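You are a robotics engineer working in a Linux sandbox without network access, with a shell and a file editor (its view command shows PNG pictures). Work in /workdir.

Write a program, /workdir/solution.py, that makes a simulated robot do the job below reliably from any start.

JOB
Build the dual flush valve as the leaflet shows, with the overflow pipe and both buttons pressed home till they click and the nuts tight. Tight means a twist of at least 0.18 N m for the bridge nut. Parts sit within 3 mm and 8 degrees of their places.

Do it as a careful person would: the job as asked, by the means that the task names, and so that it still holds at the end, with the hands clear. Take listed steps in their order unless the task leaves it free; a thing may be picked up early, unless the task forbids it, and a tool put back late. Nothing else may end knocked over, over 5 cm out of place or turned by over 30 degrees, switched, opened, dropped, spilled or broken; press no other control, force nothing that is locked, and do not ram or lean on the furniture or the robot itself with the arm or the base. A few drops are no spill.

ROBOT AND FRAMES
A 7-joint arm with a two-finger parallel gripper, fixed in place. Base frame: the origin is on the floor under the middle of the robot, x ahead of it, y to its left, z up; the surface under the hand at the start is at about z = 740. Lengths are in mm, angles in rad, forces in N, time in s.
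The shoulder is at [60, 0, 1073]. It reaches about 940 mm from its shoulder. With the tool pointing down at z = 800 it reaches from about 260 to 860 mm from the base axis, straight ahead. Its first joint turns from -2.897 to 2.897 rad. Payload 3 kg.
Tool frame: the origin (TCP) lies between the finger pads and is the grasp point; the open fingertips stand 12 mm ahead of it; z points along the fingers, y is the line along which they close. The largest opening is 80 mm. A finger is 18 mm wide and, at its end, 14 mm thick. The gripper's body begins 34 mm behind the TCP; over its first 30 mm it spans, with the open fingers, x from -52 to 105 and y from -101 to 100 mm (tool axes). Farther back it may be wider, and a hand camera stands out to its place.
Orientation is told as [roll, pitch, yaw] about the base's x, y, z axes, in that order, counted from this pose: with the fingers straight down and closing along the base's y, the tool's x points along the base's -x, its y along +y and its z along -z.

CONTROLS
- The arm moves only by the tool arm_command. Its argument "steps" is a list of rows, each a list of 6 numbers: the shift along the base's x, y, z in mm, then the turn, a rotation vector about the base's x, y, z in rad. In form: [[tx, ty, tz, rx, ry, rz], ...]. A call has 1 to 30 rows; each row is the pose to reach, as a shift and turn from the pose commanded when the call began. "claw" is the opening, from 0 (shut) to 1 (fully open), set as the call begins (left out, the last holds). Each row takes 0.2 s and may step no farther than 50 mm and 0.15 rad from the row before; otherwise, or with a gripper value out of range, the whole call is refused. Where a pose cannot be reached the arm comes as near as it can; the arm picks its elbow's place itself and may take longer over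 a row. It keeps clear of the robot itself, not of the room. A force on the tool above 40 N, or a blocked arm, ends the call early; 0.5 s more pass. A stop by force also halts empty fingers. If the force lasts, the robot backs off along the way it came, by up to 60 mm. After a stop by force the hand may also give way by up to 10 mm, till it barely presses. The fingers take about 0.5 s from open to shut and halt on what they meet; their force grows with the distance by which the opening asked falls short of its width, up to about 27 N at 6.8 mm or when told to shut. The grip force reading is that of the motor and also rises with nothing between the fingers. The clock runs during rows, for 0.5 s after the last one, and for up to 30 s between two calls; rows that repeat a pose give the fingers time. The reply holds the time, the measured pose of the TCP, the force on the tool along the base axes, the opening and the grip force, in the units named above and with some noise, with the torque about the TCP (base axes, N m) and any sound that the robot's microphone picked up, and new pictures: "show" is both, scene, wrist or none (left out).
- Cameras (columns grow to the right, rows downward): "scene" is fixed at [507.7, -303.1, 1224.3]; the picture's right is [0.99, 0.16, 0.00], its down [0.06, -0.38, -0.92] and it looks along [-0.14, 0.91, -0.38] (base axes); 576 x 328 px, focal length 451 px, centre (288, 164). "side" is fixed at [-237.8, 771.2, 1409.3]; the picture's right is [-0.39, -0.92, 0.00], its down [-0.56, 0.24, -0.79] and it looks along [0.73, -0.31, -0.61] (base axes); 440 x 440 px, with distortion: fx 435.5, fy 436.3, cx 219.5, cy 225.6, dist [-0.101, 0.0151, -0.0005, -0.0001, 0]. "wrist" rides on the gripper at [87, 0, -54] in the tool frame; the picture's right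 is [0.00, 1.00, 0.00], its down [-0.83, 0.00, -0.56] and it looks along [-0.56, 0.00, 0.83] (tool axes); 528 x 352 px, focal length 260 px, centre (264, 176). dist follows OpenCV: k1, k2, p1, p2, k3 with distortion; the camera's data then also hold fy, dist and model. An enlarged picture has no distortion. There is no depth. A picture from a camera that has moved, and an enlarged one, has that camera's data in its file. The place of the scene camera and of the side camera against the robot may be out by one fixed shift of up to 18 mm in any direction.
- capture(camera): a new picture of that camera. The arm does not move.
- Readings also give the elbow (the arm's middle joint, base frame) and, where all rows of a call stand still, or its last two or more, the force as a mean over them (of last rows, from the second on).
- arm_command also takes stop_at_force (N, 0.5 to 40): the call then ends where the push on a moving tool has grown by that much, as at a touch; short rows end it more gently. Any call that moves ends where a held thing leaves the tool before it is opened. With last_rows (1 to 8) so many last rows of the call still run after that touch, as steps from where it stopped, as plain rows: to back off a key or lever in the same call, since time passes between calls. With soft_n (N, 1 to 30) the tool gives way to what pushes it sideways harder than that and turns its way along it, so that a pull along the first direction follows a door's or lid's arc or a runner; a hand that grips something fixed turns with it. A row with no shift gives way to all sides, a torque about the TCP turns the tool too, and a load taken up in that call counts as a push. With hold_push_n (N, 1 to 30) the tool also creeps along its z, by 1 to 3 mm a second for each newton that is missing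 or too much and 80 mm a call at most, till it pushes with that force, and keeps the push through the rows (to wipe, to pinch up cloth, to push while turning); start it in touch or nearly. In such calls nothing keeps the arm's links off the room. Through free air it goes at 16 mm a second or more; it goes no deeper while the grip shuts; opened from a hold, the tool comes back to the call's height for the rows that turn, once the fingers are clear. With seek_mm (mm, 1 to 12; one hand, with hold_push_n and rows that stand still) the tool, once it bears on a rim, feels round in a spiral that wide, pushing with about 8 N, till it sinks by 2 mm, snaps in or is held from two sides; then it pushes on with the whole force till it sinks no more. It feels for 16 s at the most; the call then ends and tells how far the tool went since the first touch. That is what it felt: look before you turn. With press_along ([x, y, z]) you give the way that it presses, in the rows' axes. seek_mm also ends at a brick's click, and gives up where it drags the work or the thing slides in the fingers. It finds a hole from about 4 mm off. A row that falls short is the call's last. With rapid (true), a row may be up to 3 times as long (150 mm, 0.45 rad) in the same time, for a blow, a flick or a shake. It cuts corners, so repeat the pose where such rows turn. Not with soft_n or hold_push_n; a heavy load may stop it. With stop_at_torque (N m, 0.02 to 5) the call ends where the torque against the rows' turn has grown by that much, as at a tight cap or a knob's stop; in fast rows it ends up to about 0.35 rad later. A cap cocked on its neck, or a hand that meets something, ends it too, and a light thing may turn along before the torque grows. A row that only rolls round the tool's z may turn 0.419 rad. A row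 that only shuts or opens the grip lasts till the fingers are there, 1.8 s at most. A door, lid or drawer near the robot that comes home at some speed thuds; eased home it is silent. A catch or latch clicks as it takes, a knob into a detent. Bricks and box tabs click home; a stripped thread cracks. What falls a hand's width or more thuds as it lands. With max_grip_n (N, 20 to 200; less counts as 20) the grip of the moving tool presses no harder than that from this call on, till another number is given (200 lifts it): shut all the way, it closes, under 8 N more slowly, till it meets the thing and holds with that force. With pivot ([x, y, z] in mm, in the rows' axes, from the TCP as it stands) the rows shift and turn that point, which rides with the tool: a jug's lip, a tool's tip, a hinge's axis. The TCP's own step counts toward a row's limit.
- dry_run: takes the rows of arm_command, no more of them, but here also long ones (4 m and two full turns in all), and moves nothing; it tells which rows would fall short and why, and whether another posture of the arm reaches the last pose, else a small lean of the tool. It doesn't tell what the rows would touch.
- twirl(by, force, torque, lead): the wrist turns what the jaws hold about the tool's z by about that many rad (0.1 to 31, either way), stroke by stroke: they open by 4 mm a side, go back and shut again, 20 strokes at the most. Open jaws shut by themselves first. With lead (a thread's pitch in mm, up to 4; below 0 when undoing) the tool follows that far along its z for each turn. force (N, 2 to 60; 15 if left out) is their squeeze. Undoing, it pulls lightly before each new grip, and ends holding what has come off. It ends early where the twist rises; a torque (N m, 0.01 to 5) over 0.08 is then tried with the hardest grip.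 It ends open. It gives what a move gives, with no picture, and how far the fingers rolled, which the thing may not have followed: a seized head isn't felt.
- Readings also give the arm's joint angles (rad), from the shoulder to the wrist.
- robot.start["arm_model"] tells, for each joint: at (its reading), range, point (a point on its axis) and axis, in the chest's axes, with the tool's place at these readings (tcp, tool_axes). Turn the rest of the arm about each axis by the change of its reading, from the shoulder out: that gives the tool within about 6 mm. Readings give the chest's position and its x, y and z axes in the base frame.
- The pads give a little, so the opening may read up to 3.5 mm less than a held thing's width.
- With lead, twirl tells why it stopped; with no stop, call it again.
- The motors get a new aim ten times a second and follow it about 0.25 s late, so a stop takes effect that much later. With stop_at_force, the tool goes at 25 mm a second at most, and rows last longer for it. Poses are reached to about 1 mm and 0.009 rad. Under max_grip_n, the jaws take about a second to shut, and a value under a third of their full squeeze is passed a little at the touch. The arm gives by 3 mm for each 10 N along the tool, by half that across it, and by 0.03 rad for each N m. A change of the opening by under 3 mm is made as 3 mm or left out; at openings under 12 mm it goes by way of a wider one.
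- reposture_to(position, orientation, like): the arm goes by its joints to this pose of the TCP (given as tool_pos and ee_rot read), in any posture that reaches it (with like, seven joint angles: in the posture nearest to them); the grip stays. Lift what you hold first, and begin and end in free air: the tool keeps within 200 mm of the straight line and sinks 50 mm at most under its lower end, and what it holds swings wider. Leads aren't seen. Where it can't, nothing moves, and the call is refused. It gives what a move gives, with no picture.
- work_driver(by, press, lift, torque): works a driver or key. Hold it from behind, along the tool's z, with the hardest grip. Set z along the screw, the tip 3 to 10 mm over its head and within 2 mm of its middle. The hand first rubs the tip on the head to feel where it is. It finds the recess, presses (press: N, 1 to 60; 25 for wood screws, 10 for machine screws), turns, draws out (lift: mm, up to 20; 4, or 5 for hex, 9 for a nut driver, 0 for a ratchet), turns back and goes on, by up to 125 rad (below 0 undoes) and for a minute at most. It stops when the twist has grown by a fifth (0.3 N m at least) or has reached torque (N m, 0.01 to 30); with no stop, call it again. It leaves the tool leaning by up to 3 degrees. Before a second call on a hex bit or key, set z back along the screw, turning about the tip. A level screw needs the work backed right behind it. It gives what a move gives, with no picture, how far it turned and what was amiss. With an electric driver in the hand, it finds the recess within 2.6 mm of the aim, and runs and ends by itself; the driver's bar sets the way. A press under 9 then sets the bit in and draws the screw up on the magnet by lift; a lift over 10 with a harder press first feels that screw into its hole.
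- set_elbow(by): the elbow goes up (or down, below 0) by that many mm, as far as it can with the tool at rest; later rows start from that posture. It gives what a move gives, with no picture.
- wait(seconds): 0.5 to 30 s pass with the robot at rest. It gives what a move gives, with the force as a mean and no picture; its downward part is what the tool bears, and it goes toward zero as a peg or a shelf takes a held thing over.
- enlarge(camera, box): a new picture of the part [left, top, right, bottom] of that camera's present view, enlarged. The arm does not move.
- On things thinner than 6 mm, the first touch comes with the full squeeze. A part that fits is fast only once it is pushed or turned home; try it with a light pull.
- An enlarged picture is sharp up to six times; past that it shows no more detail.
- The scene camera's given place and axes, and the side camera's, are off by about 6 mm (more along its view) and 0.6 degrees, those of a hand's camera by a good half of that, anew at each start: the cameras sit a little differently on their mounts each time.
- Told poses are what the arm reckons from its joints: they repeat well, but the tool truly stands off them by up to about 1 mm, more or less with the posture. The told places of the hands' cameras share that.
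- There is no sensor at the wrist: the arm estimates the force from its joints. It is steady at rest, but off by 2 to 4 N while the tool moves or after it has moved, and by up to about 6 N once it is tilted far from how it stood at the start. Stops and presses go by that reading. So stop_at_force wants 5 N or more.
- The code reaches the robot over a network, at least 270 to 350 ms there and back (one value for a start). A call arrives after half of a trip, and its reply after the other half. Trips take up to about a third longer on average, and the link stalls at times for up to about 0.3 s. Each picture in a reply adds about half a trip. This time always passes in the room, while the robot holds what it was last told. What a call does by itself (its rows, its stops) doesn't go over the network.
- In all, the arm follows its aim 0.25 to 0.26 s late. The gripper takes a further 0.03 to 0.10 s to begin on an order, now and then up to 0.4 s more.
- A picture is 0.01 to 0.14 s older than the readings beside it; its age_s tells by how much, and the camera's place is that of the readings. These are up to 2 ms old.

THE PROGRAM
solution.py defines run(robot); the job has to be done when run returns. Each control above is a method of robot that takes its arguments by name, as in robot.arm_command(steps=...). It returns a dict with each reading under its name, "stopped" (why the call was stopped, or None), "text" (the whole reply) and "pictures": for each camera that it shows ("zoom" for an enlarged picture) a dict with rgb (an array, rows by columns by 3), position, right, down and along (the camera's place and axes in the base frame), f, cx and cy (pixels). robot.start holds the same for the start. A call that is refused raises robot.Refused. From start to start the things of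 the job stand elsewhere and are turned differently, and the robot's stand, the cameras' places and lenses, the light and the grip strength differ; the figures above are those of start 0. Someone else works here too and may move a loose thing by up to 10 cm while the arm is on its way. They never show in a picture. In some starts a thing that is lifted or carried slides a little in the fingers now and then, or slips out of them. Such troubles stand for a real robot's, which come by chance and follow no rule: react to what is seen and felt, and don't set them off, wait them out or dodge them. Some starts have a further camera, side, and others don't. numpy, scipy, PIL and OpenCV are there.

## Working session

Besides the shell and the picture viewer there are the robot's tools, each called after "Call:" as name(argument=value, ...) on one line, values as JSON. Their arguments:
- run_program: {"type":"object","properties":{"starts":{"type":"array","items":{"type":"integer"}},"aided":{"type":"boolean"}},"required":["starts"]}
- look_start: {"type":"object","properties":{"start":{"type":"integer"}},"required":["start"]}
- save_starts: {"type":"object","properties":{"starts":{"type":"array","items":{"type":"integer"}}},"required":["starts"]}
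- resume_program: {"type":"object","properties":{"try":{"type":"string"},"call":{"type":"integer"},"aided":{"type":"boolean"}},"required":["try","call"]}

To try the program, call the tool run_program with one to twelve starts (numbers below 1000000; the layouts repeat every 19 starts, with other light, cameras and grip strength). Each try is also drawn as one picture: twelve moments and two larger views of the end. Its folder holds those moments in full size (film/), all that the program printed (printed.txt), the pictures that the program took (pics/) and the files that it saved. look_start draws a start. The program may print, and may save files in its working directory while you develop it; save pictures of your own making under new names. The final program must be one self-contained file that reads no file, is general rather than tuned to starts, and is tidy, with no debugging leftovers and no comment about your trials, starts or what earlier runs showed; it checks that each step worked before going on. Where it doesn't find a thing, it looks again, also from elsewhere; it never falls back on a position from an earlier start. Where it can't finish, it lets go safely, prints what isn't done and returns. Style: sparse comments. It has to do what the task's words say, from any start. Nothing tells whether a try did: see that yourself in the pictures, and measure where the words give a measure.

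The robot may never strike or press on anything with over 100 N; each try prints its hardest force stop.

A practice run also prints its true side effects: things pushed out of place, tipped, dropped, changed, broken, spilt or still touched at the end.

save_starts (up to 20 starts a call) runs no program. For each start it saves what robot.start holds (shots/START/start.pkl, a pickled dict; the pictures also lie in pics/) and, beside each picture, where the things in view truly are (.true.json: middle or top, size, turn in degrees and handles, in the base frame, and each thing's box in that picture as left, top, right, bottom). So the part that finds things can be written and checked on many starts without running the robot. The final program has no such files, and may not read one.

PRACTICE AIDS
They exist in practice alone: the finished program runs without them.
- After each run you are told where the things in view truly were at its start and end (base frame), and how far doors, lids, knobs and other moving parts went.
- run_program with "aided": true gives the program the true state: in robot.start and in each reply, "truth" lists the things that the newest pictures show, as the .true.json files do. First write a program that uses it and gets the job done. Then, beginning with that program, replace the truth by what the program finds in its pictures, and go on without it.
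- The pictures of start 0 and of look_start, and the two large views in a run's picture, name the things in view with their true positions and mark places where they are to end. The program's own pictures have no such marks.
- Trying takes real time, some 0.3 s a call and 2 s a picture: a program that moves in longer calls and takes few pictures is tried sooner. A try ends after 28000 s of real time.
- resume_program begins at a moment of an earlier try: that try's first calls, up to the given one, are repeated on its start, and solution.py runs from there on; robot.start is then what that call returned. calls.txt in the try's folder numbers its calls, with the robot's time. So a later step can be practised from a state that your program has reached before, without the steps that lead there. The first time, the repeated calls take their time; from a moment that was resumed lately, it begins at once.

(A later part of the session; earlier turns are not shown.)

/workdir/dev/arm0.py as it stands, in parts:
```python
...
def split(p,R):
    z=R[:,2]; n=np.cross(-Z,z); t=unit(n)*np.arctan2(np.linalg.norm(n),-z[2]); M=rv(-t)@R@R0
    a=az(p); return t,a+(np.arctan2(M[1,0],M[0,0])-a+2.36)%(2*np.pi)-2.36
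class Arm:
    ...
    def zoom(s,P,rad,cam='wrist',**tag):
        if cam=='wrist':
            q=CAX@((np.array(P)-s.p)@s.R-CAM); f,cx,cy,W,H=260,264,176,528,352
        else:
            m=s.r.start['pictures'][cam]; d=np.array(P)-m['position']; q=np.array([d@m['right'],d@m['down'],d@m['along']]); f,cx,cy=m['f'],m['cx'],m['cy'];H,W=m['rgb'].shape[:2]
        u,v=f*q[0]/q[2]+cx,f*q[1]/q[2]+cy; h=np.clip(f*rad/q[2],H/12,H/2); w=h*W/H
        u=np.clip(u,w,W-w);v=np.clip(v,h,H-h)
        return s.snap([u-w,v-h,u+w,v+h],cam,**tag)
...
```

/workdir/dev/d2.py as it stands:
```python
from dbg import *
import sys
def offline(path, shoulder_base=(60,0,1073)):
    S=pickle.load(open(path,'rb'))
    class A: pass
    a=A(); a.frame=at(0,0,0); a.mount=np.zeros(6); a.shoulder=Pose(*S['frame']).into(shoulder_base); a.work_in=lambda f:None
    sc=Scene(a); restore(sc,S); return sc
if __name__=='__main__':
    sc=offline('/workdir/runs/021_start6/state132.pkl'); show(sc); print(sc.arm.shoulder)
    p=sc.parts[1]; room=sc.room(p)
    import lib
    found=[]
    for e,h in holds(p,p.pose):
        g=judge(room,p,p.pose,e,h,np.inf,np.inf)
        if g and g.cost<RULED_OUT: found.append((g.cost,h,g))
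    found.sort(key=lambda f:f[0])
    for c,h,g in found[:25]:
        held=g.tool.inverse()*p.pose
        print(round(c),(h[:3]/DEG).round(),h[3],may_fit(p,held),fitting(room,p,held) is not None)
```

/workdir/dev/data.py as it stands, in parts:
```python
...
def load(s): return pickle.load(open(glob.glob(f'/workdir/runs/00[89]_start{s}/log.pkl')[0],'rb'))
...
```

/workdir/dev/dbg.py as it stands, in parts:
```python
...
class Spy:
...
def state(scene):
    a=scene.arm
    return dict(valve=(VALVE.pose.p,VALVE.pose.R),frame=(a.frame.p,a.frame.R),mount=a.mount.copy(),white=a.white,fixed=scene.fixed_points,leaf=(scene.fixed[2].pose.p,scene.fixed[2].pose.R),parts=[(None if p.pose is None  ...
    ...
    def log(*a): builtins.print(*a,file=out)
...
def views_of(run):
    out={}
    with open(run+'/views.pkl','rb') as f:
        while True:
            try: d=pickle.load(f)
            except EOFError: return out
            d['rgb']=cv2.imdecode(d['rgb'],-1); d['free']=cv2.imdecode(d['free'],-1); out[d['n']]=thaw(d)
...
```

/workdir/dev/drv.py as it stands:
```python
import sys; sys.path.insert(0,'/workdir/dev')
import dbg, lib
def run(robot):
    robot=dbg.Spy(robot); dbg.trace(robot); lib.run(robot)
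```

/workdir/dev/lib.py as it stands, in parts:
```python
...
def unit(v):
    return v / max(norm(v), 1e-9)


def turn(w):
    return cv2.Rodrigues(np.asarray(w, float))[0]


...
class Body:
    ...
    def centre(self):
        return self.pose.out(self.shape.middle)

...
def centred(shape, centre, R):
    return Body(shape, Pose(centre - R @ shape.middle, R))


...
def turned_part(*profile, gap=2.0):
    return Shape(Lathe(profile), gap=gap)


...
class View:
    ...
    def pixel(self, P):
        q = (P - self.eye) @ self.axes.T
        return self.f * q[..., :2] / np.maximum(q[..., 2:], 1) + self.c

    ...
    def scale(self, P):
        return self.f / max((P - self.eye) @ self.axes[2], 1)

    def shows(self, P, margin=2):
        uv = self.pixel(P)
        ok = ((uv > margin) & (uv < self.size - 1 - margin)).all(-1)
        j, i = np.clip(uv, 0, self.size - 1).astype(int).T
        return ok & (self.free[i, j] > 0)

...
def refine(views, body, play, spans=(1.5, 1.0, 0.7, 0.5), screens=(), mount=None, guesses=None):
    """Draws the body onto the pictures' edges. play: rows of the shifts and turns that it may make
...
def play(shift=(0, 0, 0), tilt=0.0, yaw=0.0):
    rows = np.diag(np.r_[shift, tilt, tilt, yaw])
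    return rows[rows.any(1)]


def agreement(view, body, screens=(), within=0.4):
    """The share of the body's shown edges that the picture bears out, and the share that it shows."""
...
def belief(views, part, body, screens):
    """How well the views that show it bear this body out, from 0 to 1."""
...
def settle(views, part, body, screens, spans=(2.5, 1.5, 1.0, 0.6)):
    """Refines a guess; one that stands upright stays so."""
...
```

```bash
cd /workdir/dev; cat > /tmp/a.py <<'E'
import sys; sys.path.insert(0,'/workdir/dev')
from d2 import *
V=views_of('/workdir/runs/027_start85/')
ks=[n for n in V if 662<n<720]; print(ks)
def im(n):
    g=V[n].rgb[...,::-1].astype(float); return (g*130/g.mean()).clip(0,255).astype(np.uint8)
ks=[665,667,685,687]+[n for n in ks if 688<n<697][:2]
cv2.imwrite('/workdir/v1.png',np.vstack([np.hstack([im(n) for n in ks[k:k+2]]) for k in (0,2,4)]))
E
python3 /tmp/a.py
```

```text
[665, 667, 671, 676, 685, 687, 691, 696, 707, 709, 713, 718]
```

View /workdir/v1.png

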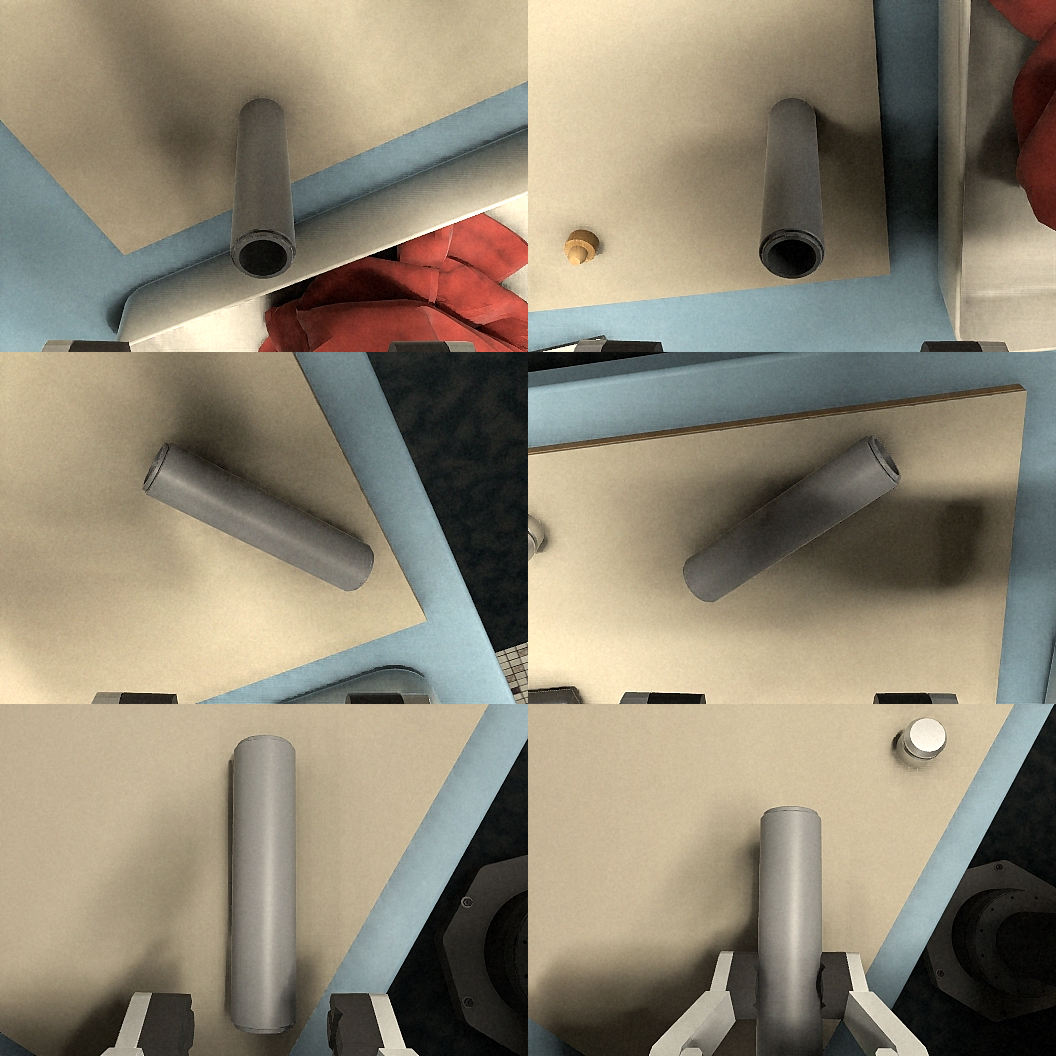

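```bash
cd /workdir/dev; cat > /tmp/a.py <<'E'
import sys; sys.path.insert(0,'/workdir/dev')
from d2 import *
import glob,re
# most level views of each collar
best={}
for run in ('027_start87','027_start77','027_start85','027_start80','027_start78'):
    run='/workdir/runs/'+run; V=views_of(run)
    sts=sorted((int(re.findall(r'state(\d+)',s)[0]),s) for s in glob.glob(run+'/state*.pkl'))
    cache={}
    for n,v in V.items():
        prev=[s for k,s in sts if k<n]
        if not prev or v.rgb.shape[1]>600: continue
        if prev[-1] not in cache: cache[prev[-1]]=offline(prev[-1])
        sc=cache[prev[-1]]
        for k in (0,2,3,4):
            p=sc.parts[k]
            if p.pose is None or p.fitted and k!=4: continue
            b=p.body
            if not v.shows(b.centre[None],40)[0] or v.scale(b.centre)<1.6: continue
            if agreement(v,b,within=1.0)[0]<.45: continue
            el=unit(v.eye-b.centre)@b.pose.axis
            uv=v.pixel(b.centre).astype(int); r=int(v.scale(b.centre)*(b.shape.reach-3))
            g=v.rgb[max(0,uv[1]-r):uv[1]+r,max(0,uv[0]-r):uv[0]+r,::-1].astype(float)
            best.setdefault(k,[]).append((el-.02*v.scale(b.centre),run[-2:],n,cv2.resize((g*130/g.mean()).clip(0,255).astype(np.uint8),(300,300),interpolation=cv2.INTER_CUBIC)))
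rows=[]
for k in best:
    L=sorted(best[k],key=lambda x:x[0])[:4]; print(k,[(round(x[0],2),x[1],x[2]) for x in L]); rows.append(np.hstack([x[3] for x in L]))
cv2.imwrite('/workdir/v1.png',np.vstack(rows))
E
python3 /tmp/a.py
```

```text
0 [(np.float64(0.7), '78', 203), (np.float64(0.71), '85', 164), (np.float64(0.71), '87', 108), (np.float64(0.71), '80', 130)]
2 [(np.float64(0.69), '87', 217), (np.float64(0.69), '78', 328), (np.float64(0.7), '85', 519), (np.float64(0.7), '80', 243)]
3 [(np.float64(0.5), '85', 306), (np.float64(0.57), '85', 301), (np.float64(0.63), '85', 297), (np.float64(0.63), '85', 292)]
4 [(np.float64(0.66), '80', 176), (np.float64(0.66), '80', 185), (np.float64(0.69), '77', 582), (np.float64(0.7), '78', 420)]
```

View /workdir/v1.png

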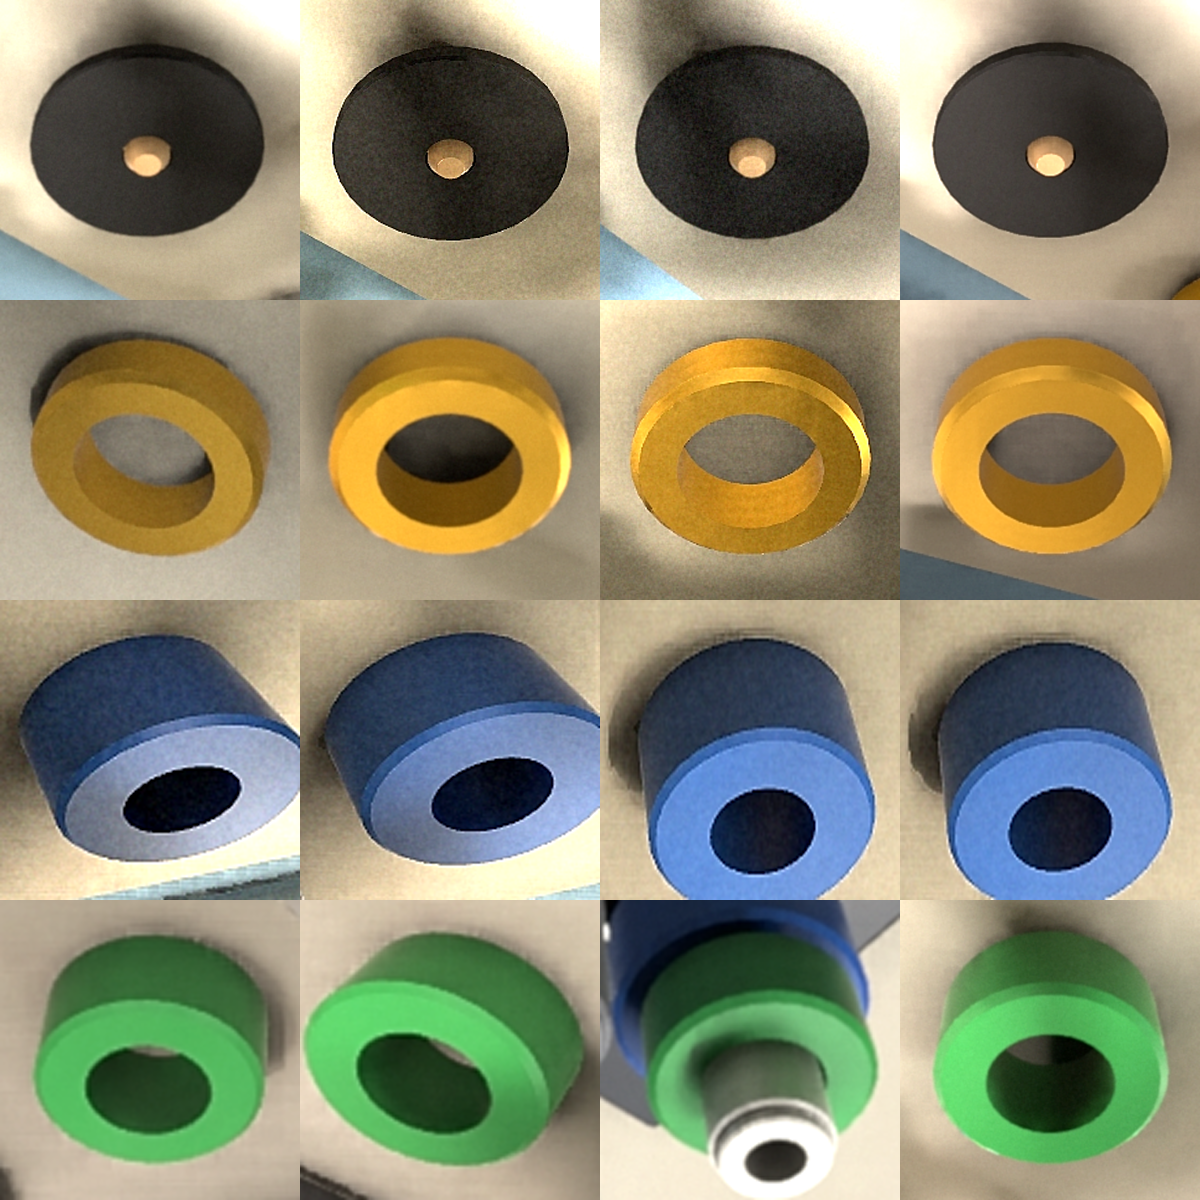

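```bash
cd /workdir; python3 - <<'E'
import glob,json,collections
c=collections.Counter()
for f in glob.glob('runs/00*/pics/*zoom.json')+glob.glob('runs/01*/pics/*zoom.json'):
    d=json.load(open(f))
    if abs(d['along'][2])<.62: c[f.split('/')[1]]+=1; last=(f,d)
print(c)
E
ls runs | head -40 | tr '\n' ' '
```

```text
Counter({'006_start0': 12, '006_start1': 10, '005_start0': 10, '003_start0': 8, '007_start0': 6})
002_start1 003_start0 005_start0 006_start0 006_start1 007_start0 008_start0 008_start1 008_start2 008_start3 008_start4 008_start5 008_start6 008_start7 008_start8 008_start9 009_start10 009_start11 009_start12 009_start13 009_start14 009_start15 009_start16 009_start17 009_start18 010_start3 011_start3 012_start3 013_start3 014_start3 015_start3 016_start3 017_start3 018_start3 019_start3 020_start3 021_start6 021_start8 022_start8 023_start8 
```

```bash
cd /workdir; python3 - <<'E'
import glob,json,cv2,numpy as np
ims=[]
for f in sorted(glob.glob('runs/00[3567]*/pics/*zoom.json')):
    d=json.load(open(f))
    if abs(d['along'][2])<.62:
        im=cv2.imread(f[:-4]+'png'); im=cv2.resize(im,(200,130)); cv2.putText(im,f.split('/')[1][:3]+f.split('/')[1][-1]+' '+f.split('/')[-1][:3],(2,12),0,.4,(0,0,255)); ims.append(im)
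ims+= [ims[0]*0]*(-len(ims)%7)
cv2.imwrite('v1.png',np.vstack([np.hstack(ims[k:k+7]) for k in range(0,len(ims),7)]))
E
```

```text
(no output)
```

View /workdir/v1.png

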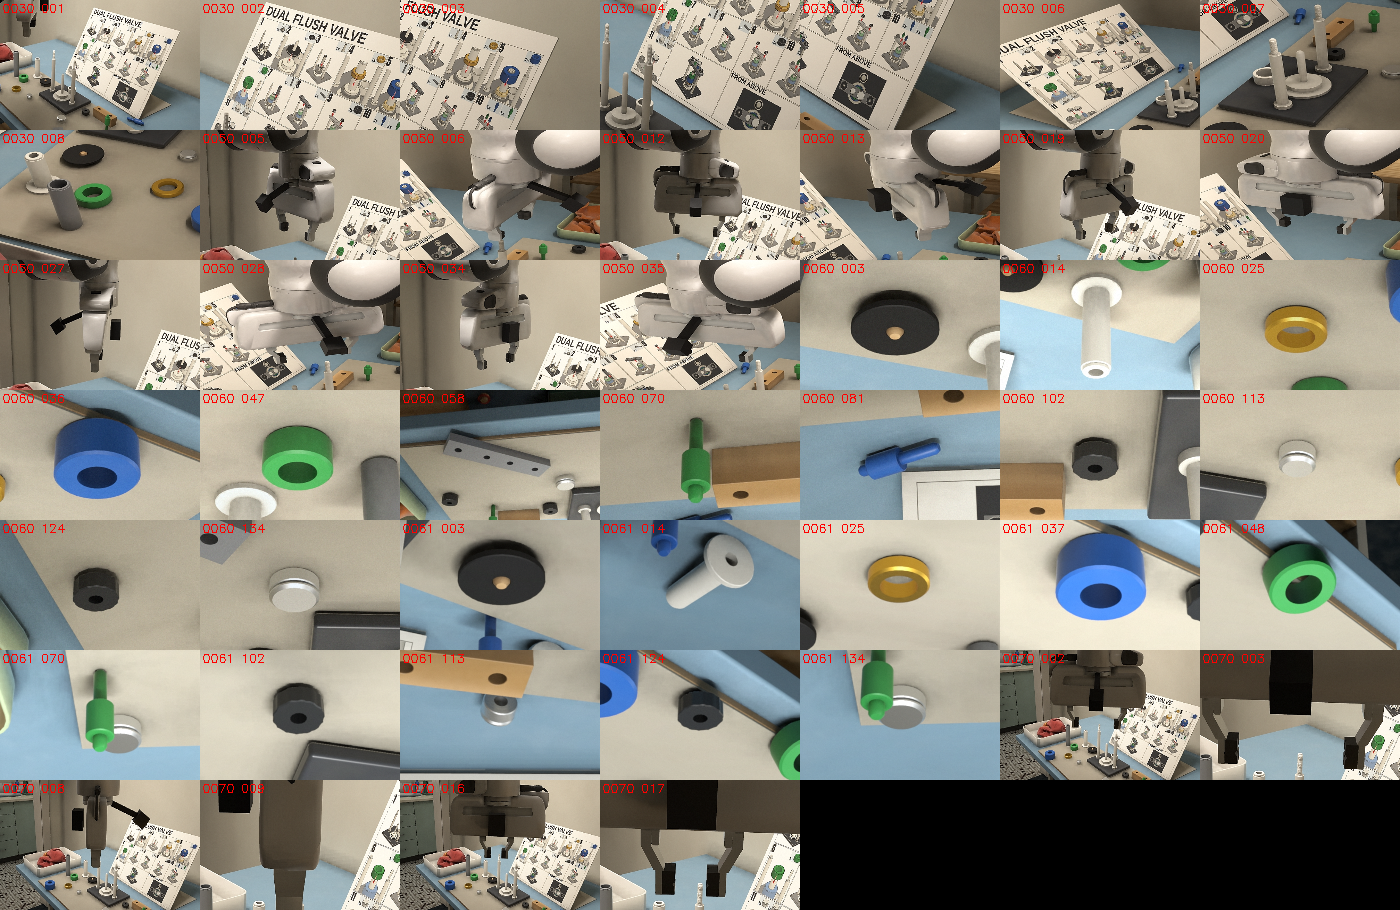

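```bash
cd /workdir; cat > solution.py <<'E'
import numpy as np, cv2
def run(robot):
    p=robot.start['pictures']['scene']; ims=[]
    for t in robot.start['truth']:
        if t['name'] in ('ballast ring','large float','small float','flush seal','bridge nut','large flush button'):
            d=np.array(t['middle'])-p['position']; z=d@p['along']
            u=p['cx']+p['f']*(d@p['right'])/z; v=p['cy']+p['f']*(d@p['down'])/z
            try: r=robot.enlarge(camera='scene',box=[int(u-36),int(v-21),int(u+36),int(v+21)])
            except robot.Refused as e: print(e); continue
            ims.append(cv2.resize(r['pictures']['zoom']['rgb'][...,::-1],(576,328))[:,100:476])
    ims+=[ims[0]*0]*(-len(ims)%4)
    cv2.imwrite('side.png',np.vstack([np.hstack(ims[k:k+4]) for k in range(0,len(ims),4)]))
E
```

```text
(no output)
```

Call:
run_program(starts=[61], aided=true)

```text
start 61: the program crashed; ended at 0 s after 0 calls; force stops 0; side effects: none; picture: runs/028_start61/film.png
truly, at the start (base frame, mm): flush seal middle [437.0, 593.0, 761.0], turned -45.0 degrees; lift tube middle [299.0, 414.0, 789.0], turned 130.0 degrees; ballast ring middle [389.0, 669.0, 754.0], turned 160.0 degrees; large float middle [250.0, 540.0, 762.0], turned -45.0 degrees; small float middle [405.0, 422.0, 759.0], turned 33.0 degrees; valve bridge middle [530.0, 252.0, 755.0], turned 127.0 degrees; green push rod middle [596.0, 373.0, 777.0], turned -3.0 degrees; blue push rod middle [680.0, 467.0, 749.0], turned 131.0 degrees; overflow pipe middle [296.0, 642.0, 801.0], turned -45.0 degrees; bridge nut middle [577.0, 146.0, 756.0], turned -129.0 degrees; small flush button middle [641.0, 220.0, 756.0], turned 14.0 degrees; bridge nut middle [470.0, 399.0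, 756.0], turned -137.0 degrees; large flush button middle [686.0, 245.0, 756.0], turned 28.0 degrees; small red t-shirt middle [165.0, 781.0, 774.0], its own corners (two of the hem, then the upper outer ends) [[196.0, 767.0, 753.0], [182.0, 790.0, 745.0], [185.0, 884.0, 745.0], [114.0, 692.0, 746.0]], the middle of its top edge [122.0, 801.0, 746.0], 21% lying open; dry washing basket middle [165.0, 780.0, 765.0], turned -45.0 degrees; flush valve board middle [476.0, 433.0, 758.0], turned -45.0 degrees
truly, at the end (base frame, mm): flush seal middle [437.0, 593.0, 761.0], turned -45.0 degrees; lift tube middle [299.0, 414.0, 789.0], turned 130.0 degrees; ballast ring middle [389.0, 669.0, 754.0], turned 160.0 degrees; large float middle [250.0, 540.0, 762.0], turned -45.0 degrees; small float middle [405.0, 422.0, 759.0], turned 33.0 degrees; valve bridge middle [530.0, 252.0, 755.0], turned 127.0 degrees; green push rod middle [596.0, 373.0, 777.0], turned -3.0 degrees; blue push rod middle [680.0, 467.0, 749.0], turned 131.0 degrees; overflow pipe middle [296.0, 642.0, 801.0], turned -45.0 degrees; bridge nut middle [577.0, 146.0, 756.0], turned -129.0 degrees; small flush button middle [641.0, 220.0, 756.0], turned 14.0 degrees; bridge nut middle [470.0, 399.0, 756.0], turned -137.0 degrees; large flush button middle [686.0, 245.0, 756.0], turned 28.0 degrees; small red t-shirt middle [165.0, 781.0, 774.0], its own corners (two of the hem, then the upper outer ends) [[196.0, 767.0, 753.0], [182.0, 790.0, 745.0], [185.0, 884.0, 745.0], [114.0, 692.0, 746.0]], the middle of its top edge [122.0, 801.0, 746.0], 21% lying open; dry washing basket middle [165.0, 780.0, 765.0], turned -45.0 degrees; flush valve board middle [476.0, 433.0, 758.0], turned -45.0 degrees
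Traceback (most recent call last):
  File "solution.py", line 6, in run
    d=np.array(t['middle'])-p['position']; z=d@p['along']
               ~^^^^^^^^^^
KeyError: 'middle'
```

```bash
cd /workdir; cat > solution.py <<'E'
import numpy as np, cv2
def run(robot):
    p=robot.start['pictures']['scene']; ims=[]
    for m in ([437,593,761],[389,669,754],[250,540,762],[405,422,759],[470,399,756],[686,245,756]):
        d=np.array(m)-p['position']; z=d@p['along']
        u=p['cx']+p['f']*(d@p['right'])/z; v=p['cy']+p['f']*(d@p['down'])/z
        try: r=robot.enlarge(camera='scene',box=[int(u-36),int(v-21),int(u+36),int(v+21)])
        except robot.Refused as e: print(e); continue
        ims.append(cv2.resize(r['pictures']['zoom']['rgb'][...,::-1],(864,492))[:,200:664])
    ims+=[ims[0]*0]*(-len(ims)%3)
    cv2.imwrite('side.png',np.vstack([np.hstack(ims[k:k+3]) for k in range(0,len(ims),3)]))
E
```

```text
(no output)
```

Call:
run_program(starts=[61], aided=true)

```text
start 61: the program ran to its end; ended at 3 s after 6 calls; force stops 0; side effects: none; picture: runs/029_start61/film.png
truly, at the start (base frame, mm): flush seal middle [437.0, 593.0, 761.0], turned -45.0 degrees; lift tube middle [299.0, 414.0, 789.0], turned 130.0 degrees; ballast ring middle [389.0, 669.0, 754.0], turned 160.0 degrees; large float middle [250.0, 540.0, 762.0], turned -45.0 degrees; small float middle [405.0, 422.0, 759.0], turned 33.0 degrees; valve bridge middle [530.0, 252.0, 755.0], turned 127.0 degrees; green push rod middle [596.0, 373.0, 777.0], turned -3.0 degrees; blue push rod middle [680.0, 467.0, 749.0], turned 131.0 degrees; overflow pipe middle [296.0, 642.0, 801.0], turned -45.0 degrees; bridge nut middle [577.0, 146.0, 756.0], turned -129.0 degrees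; small flush button middle [641.0, 220.0, 756.0], turned 14.0 degrees; bridge nut middle [470.0, 399.0, 756.0], turned -137.0 degrees; large flush button middle [686.0, 245.0, 756.0], turned 28.0 degrees; small red t-shirt middle [165.0, 781.0, 774.0], its own corners (two of the hem, then the upper outer ends) [[196.0, 767.0, 753.0], [182.0, 790.0, 745.0], [185.0, 884.0, 745.0], [114.0, 692.0, 746.0]], the middle of its top edge [122.0, 801.0, 746.0], 21% lying open; dry washing basket middle [165.0, 780.0, 765.0], turned -45.0 degrees; flush valve board middle [476.0, 433.0, 758.0], turned -45.0 degrees
truly, at the end (base frame, mm): flush seal middle [437.0, 593.0, 761.0], turned -45.0 degrees; lift tube middle [299.0, 414.0, 789.0], turned 130.0 degrees; ballast ring middle [389.0, 669.0, 754.0], turned 160.0 degrees; large float middle [250.0, 540.0, 762.0], turned -45.0 degrees; small float middle [405.0, 422.0, 759.0], turned 33.0 degrees; valve bridge middle [530.0, 252.0, 755.0], turned 127.0 degrees; green push rod middle [596.0, 373.0, 777.0], turned -3.0 degrees; blue push rod middle [680.0, 467.0, 749.0], turned 131.0 degrees; overflow pipe middle [296.0, 642.0, 801.0], turned -45.0 degrees; bridge nut middle [577.0, 146.0, 756.0], turned -129.0 degrees; small flush button middle [641.0, 220.0, 756.0], turned 14.0 degrees; bridge nut middle [470.0, 399.0, 756.0], turned -137.0 degrees; large flush button middle [686.0, 245.0, 756.0], turned 28.0 degrees; small red t-shirt middle [165.0, 781.0, 774.0], its own corners (two of the hem, then the upper outer ends) [[196.0, 767.0, 753.0], [182.0, 790.0, 745.0], [185.0, 884.0, 745.0], [114.0, 692.0, 746.0]], the middle of its top edge [122.0, 801.0, 746.0], 21% lying open; dry washing basket middle [165.0, 780.0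, 765.0], turned -45.0 degrees; flush valve board middle [476.0, 433.0, 758.0], turned -45.0 degrees
```

View /workdir/runs/029_start61/side.png

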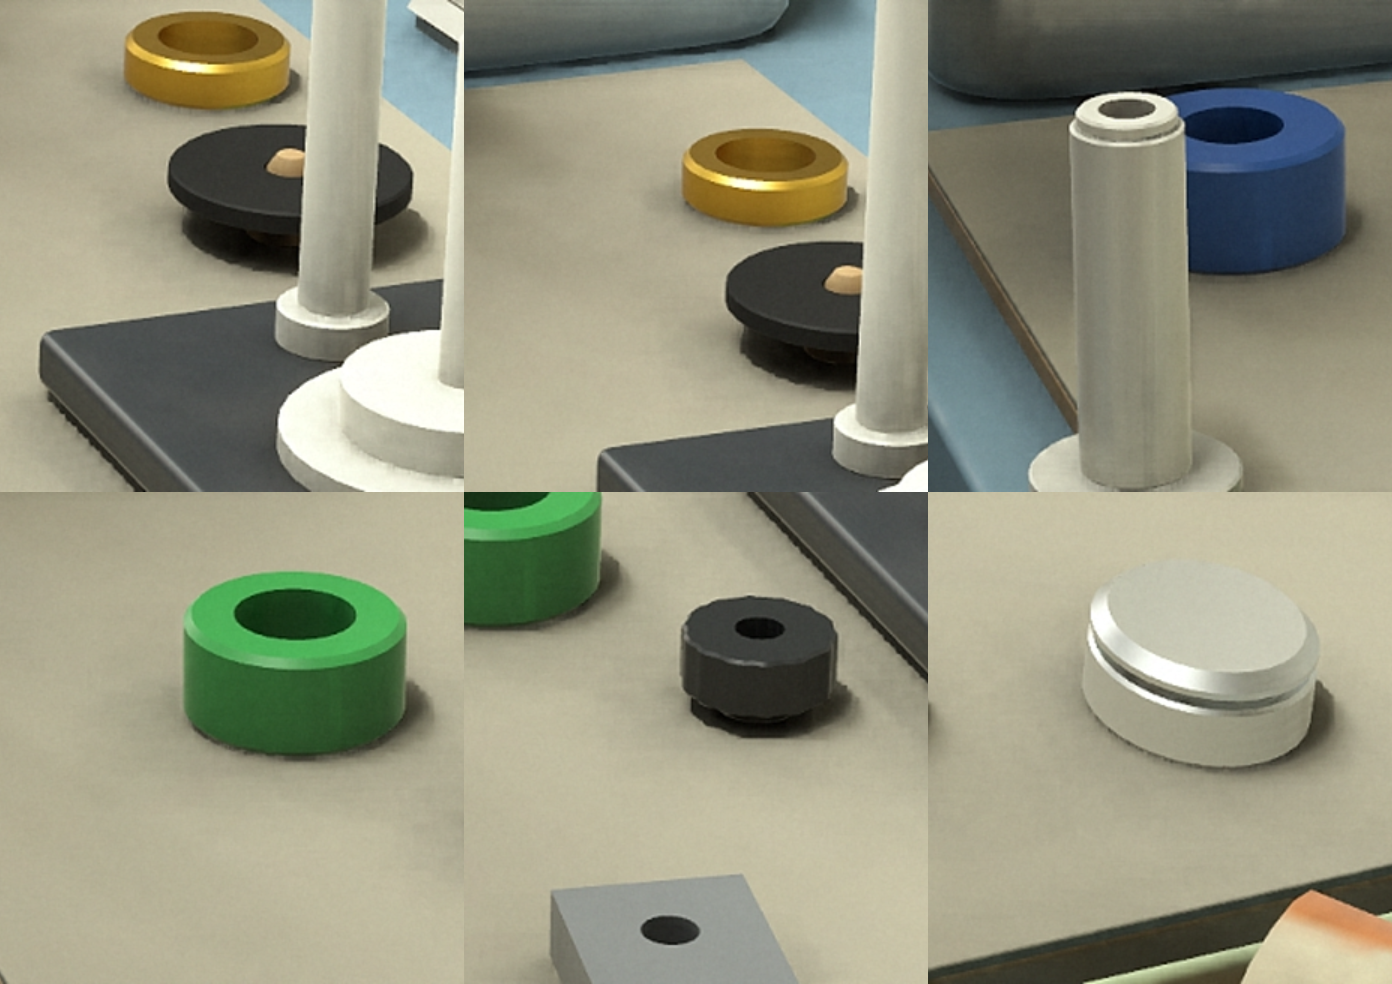

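```bash
cd /workdir/dev; cp drv.py ../solution.py; cat > cu.py <<'E'
from d2 import *
import glob,re
def closeups(runs):
    """(run, part, views, scene) for each bring"""
    for run in runs:
        V=views_of(run); log=open(run+'/log.txt').read()
        for m in re.finditer(r'== bring (.*?) #(\d+) .*\n(?:    id.*\n)*  again .*?\(array\(\[(.*?)\]\), (\d+)\)',log):
            n=int(m[2]); sc=offline(run+'/state%d.pkl'%n); p=[q for q in sc.parts if q.name==m[1]][0]
            if p.pose is None: continue
            yield run[-2:],p,[V[k] for k in sorted(V) if k>n][:2],sc,int(m[4])
RUNS=[r for r in sorted(glob.glob('/workdir/runs/02[5-7]_*')+glob.glob('/workdir/runs/0[3-9]?_*')) if glob.glob(r+'/state*.pkl')]
E
cat > /tmp/a.py <<'E'
import sys; sys.path.insert(0,'/workdir/dev')
from cu import *
out={}; pipes=[]
for run,p,vs,sc,tilt in closeups(RUNS):
    if p.shape is PIPE and tilt<3: pipes.append((vs,p.body,p))
    if p.name not in('ballast ring','large float','small float'): continue
    s,b=settle(vs,p,p.body,[])
    f=centred(p.shape,b.centre,b.pose.R@turn(np.pi*X))
    f=refine(vs,f,play((1,1,.2)),(1,.6))
    out.setdefault(p.name,[]).append((round(s,2),round(belief(vs,p,f,[]),2)))
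for k in out: print(k,out[k])
def score(ro,rs,ls,ri,w):
    sh=turned_part((ri,0),(rs,0),(rs,ls,0),(ro,ls,w),(ro,105-ls,w),(rs,105-ls,0),(rs,105),(ri,105))
    return np.mean([settle(vs,p,Body(sh,b.pose),[],(1,.6))[0] for vs,b,p in pipes])
print(len(pipes),np.mean([settle(vs,p,b,[])[0] for vs,b,p in pipes]))
x=[11.8,11,2,8.7,.7]; best=score(*x); print(best)
for it in range(2):
  for k,d in ((0,.1),(1,.2),(2,.4),(3,.15)):
    for sg in 1,-1:
        while True:
            y=list(x); y[k]+=sg*d; s=score(*y)
            if s<=best: break
            x,best=y,s
  print(np.round(x,2),best)
E
python3 /tmp/a.py
```

```text
ballast ring [(np.float64(0.84), np.float64(0.74)), (np.float64(0.77), np.float64(0.6)), (np.float64(0.75), np.float64(0.61)), (np.float64(0.73), np.float64(0.6)), (np.float64(0.74), np.float64(0.58)), (np.float64(0.84), np.float64(0.77)), (np.float64(0.74), np.float64(0.61)), (np.float64(0.75), np.float64(0.61)), (np.float64(0.72), np.float64(0.59)), (np.float64(0.77), np.float64(0.61)), (np.float64(0.7), np.float64(0.59)), (np.float64(0.69), np.float64(0.58)), (np.float64(0.72), np.float64(0.6)), (np.float64(0.72), np.float64(0.58)), (np.float64(0.73), np.float64(0.59))]
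large float [(np.float64(0.73), np.float64(0.57)), (np.float64(0.66), np.float64(0.55)), (np.float64(0.73), np.float64(0.64)), (np.float64(0.74), np.float64(0.56)), (np.float64(0.75), np.float64(0.57)), (np.float64(0.71), np.float64(0.51)), (np.float64(0.7), np.float64(0.54)), (np.float64(0.67), np.float64(0.53)), (np.float64(0.78), np.float64(0.57)), (np.float64(0.73), np.float64(0.55)), (np.float64(0.7), np.float64(0.55)), (np.float64(0.65), np.float64(0.52)), (np.float64(0.66), np.float64(0.51)), (np.float64(0.71), np.float64(0.55)), (np.float64(0.71), np.float64(0.53)), (np.float64(0.7), np.float64(0.54))]
small float [(np.float64(0.73), np.float64(0.57)), (np.float64(0.64), np.float64(0.52)), (np.float64(0.79), np.float64(0.69)), (np.float64(0.73), np.float64(0.57)), (np.float64(0.68), np.float64(0.54)), (np.float64(0.77), np.float64(0.58)), (np.float64(0.69), np.float64(0.54)), (np.float64(0.76), np.float64(0.57)), (np.float64(0.71), np.float64(0.55)), (np.float64(0.76), np.float64(0.65)), (np.float64(0.67), np.float64(0.55)), (np.float64(0.69), np.float64(0.56)), (np.float64(0.82), np.float64(0.69)), (np.float64(0.79), np.float64(0.61))]
16 0.6109198001636587
0.6319321556055791
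[11.8  10.4   1.6   8.55  0.7 ] 0.6590993829034759
[11.8  10.4   1.6   8.55  0.7 ] 0.6590993829034759
```

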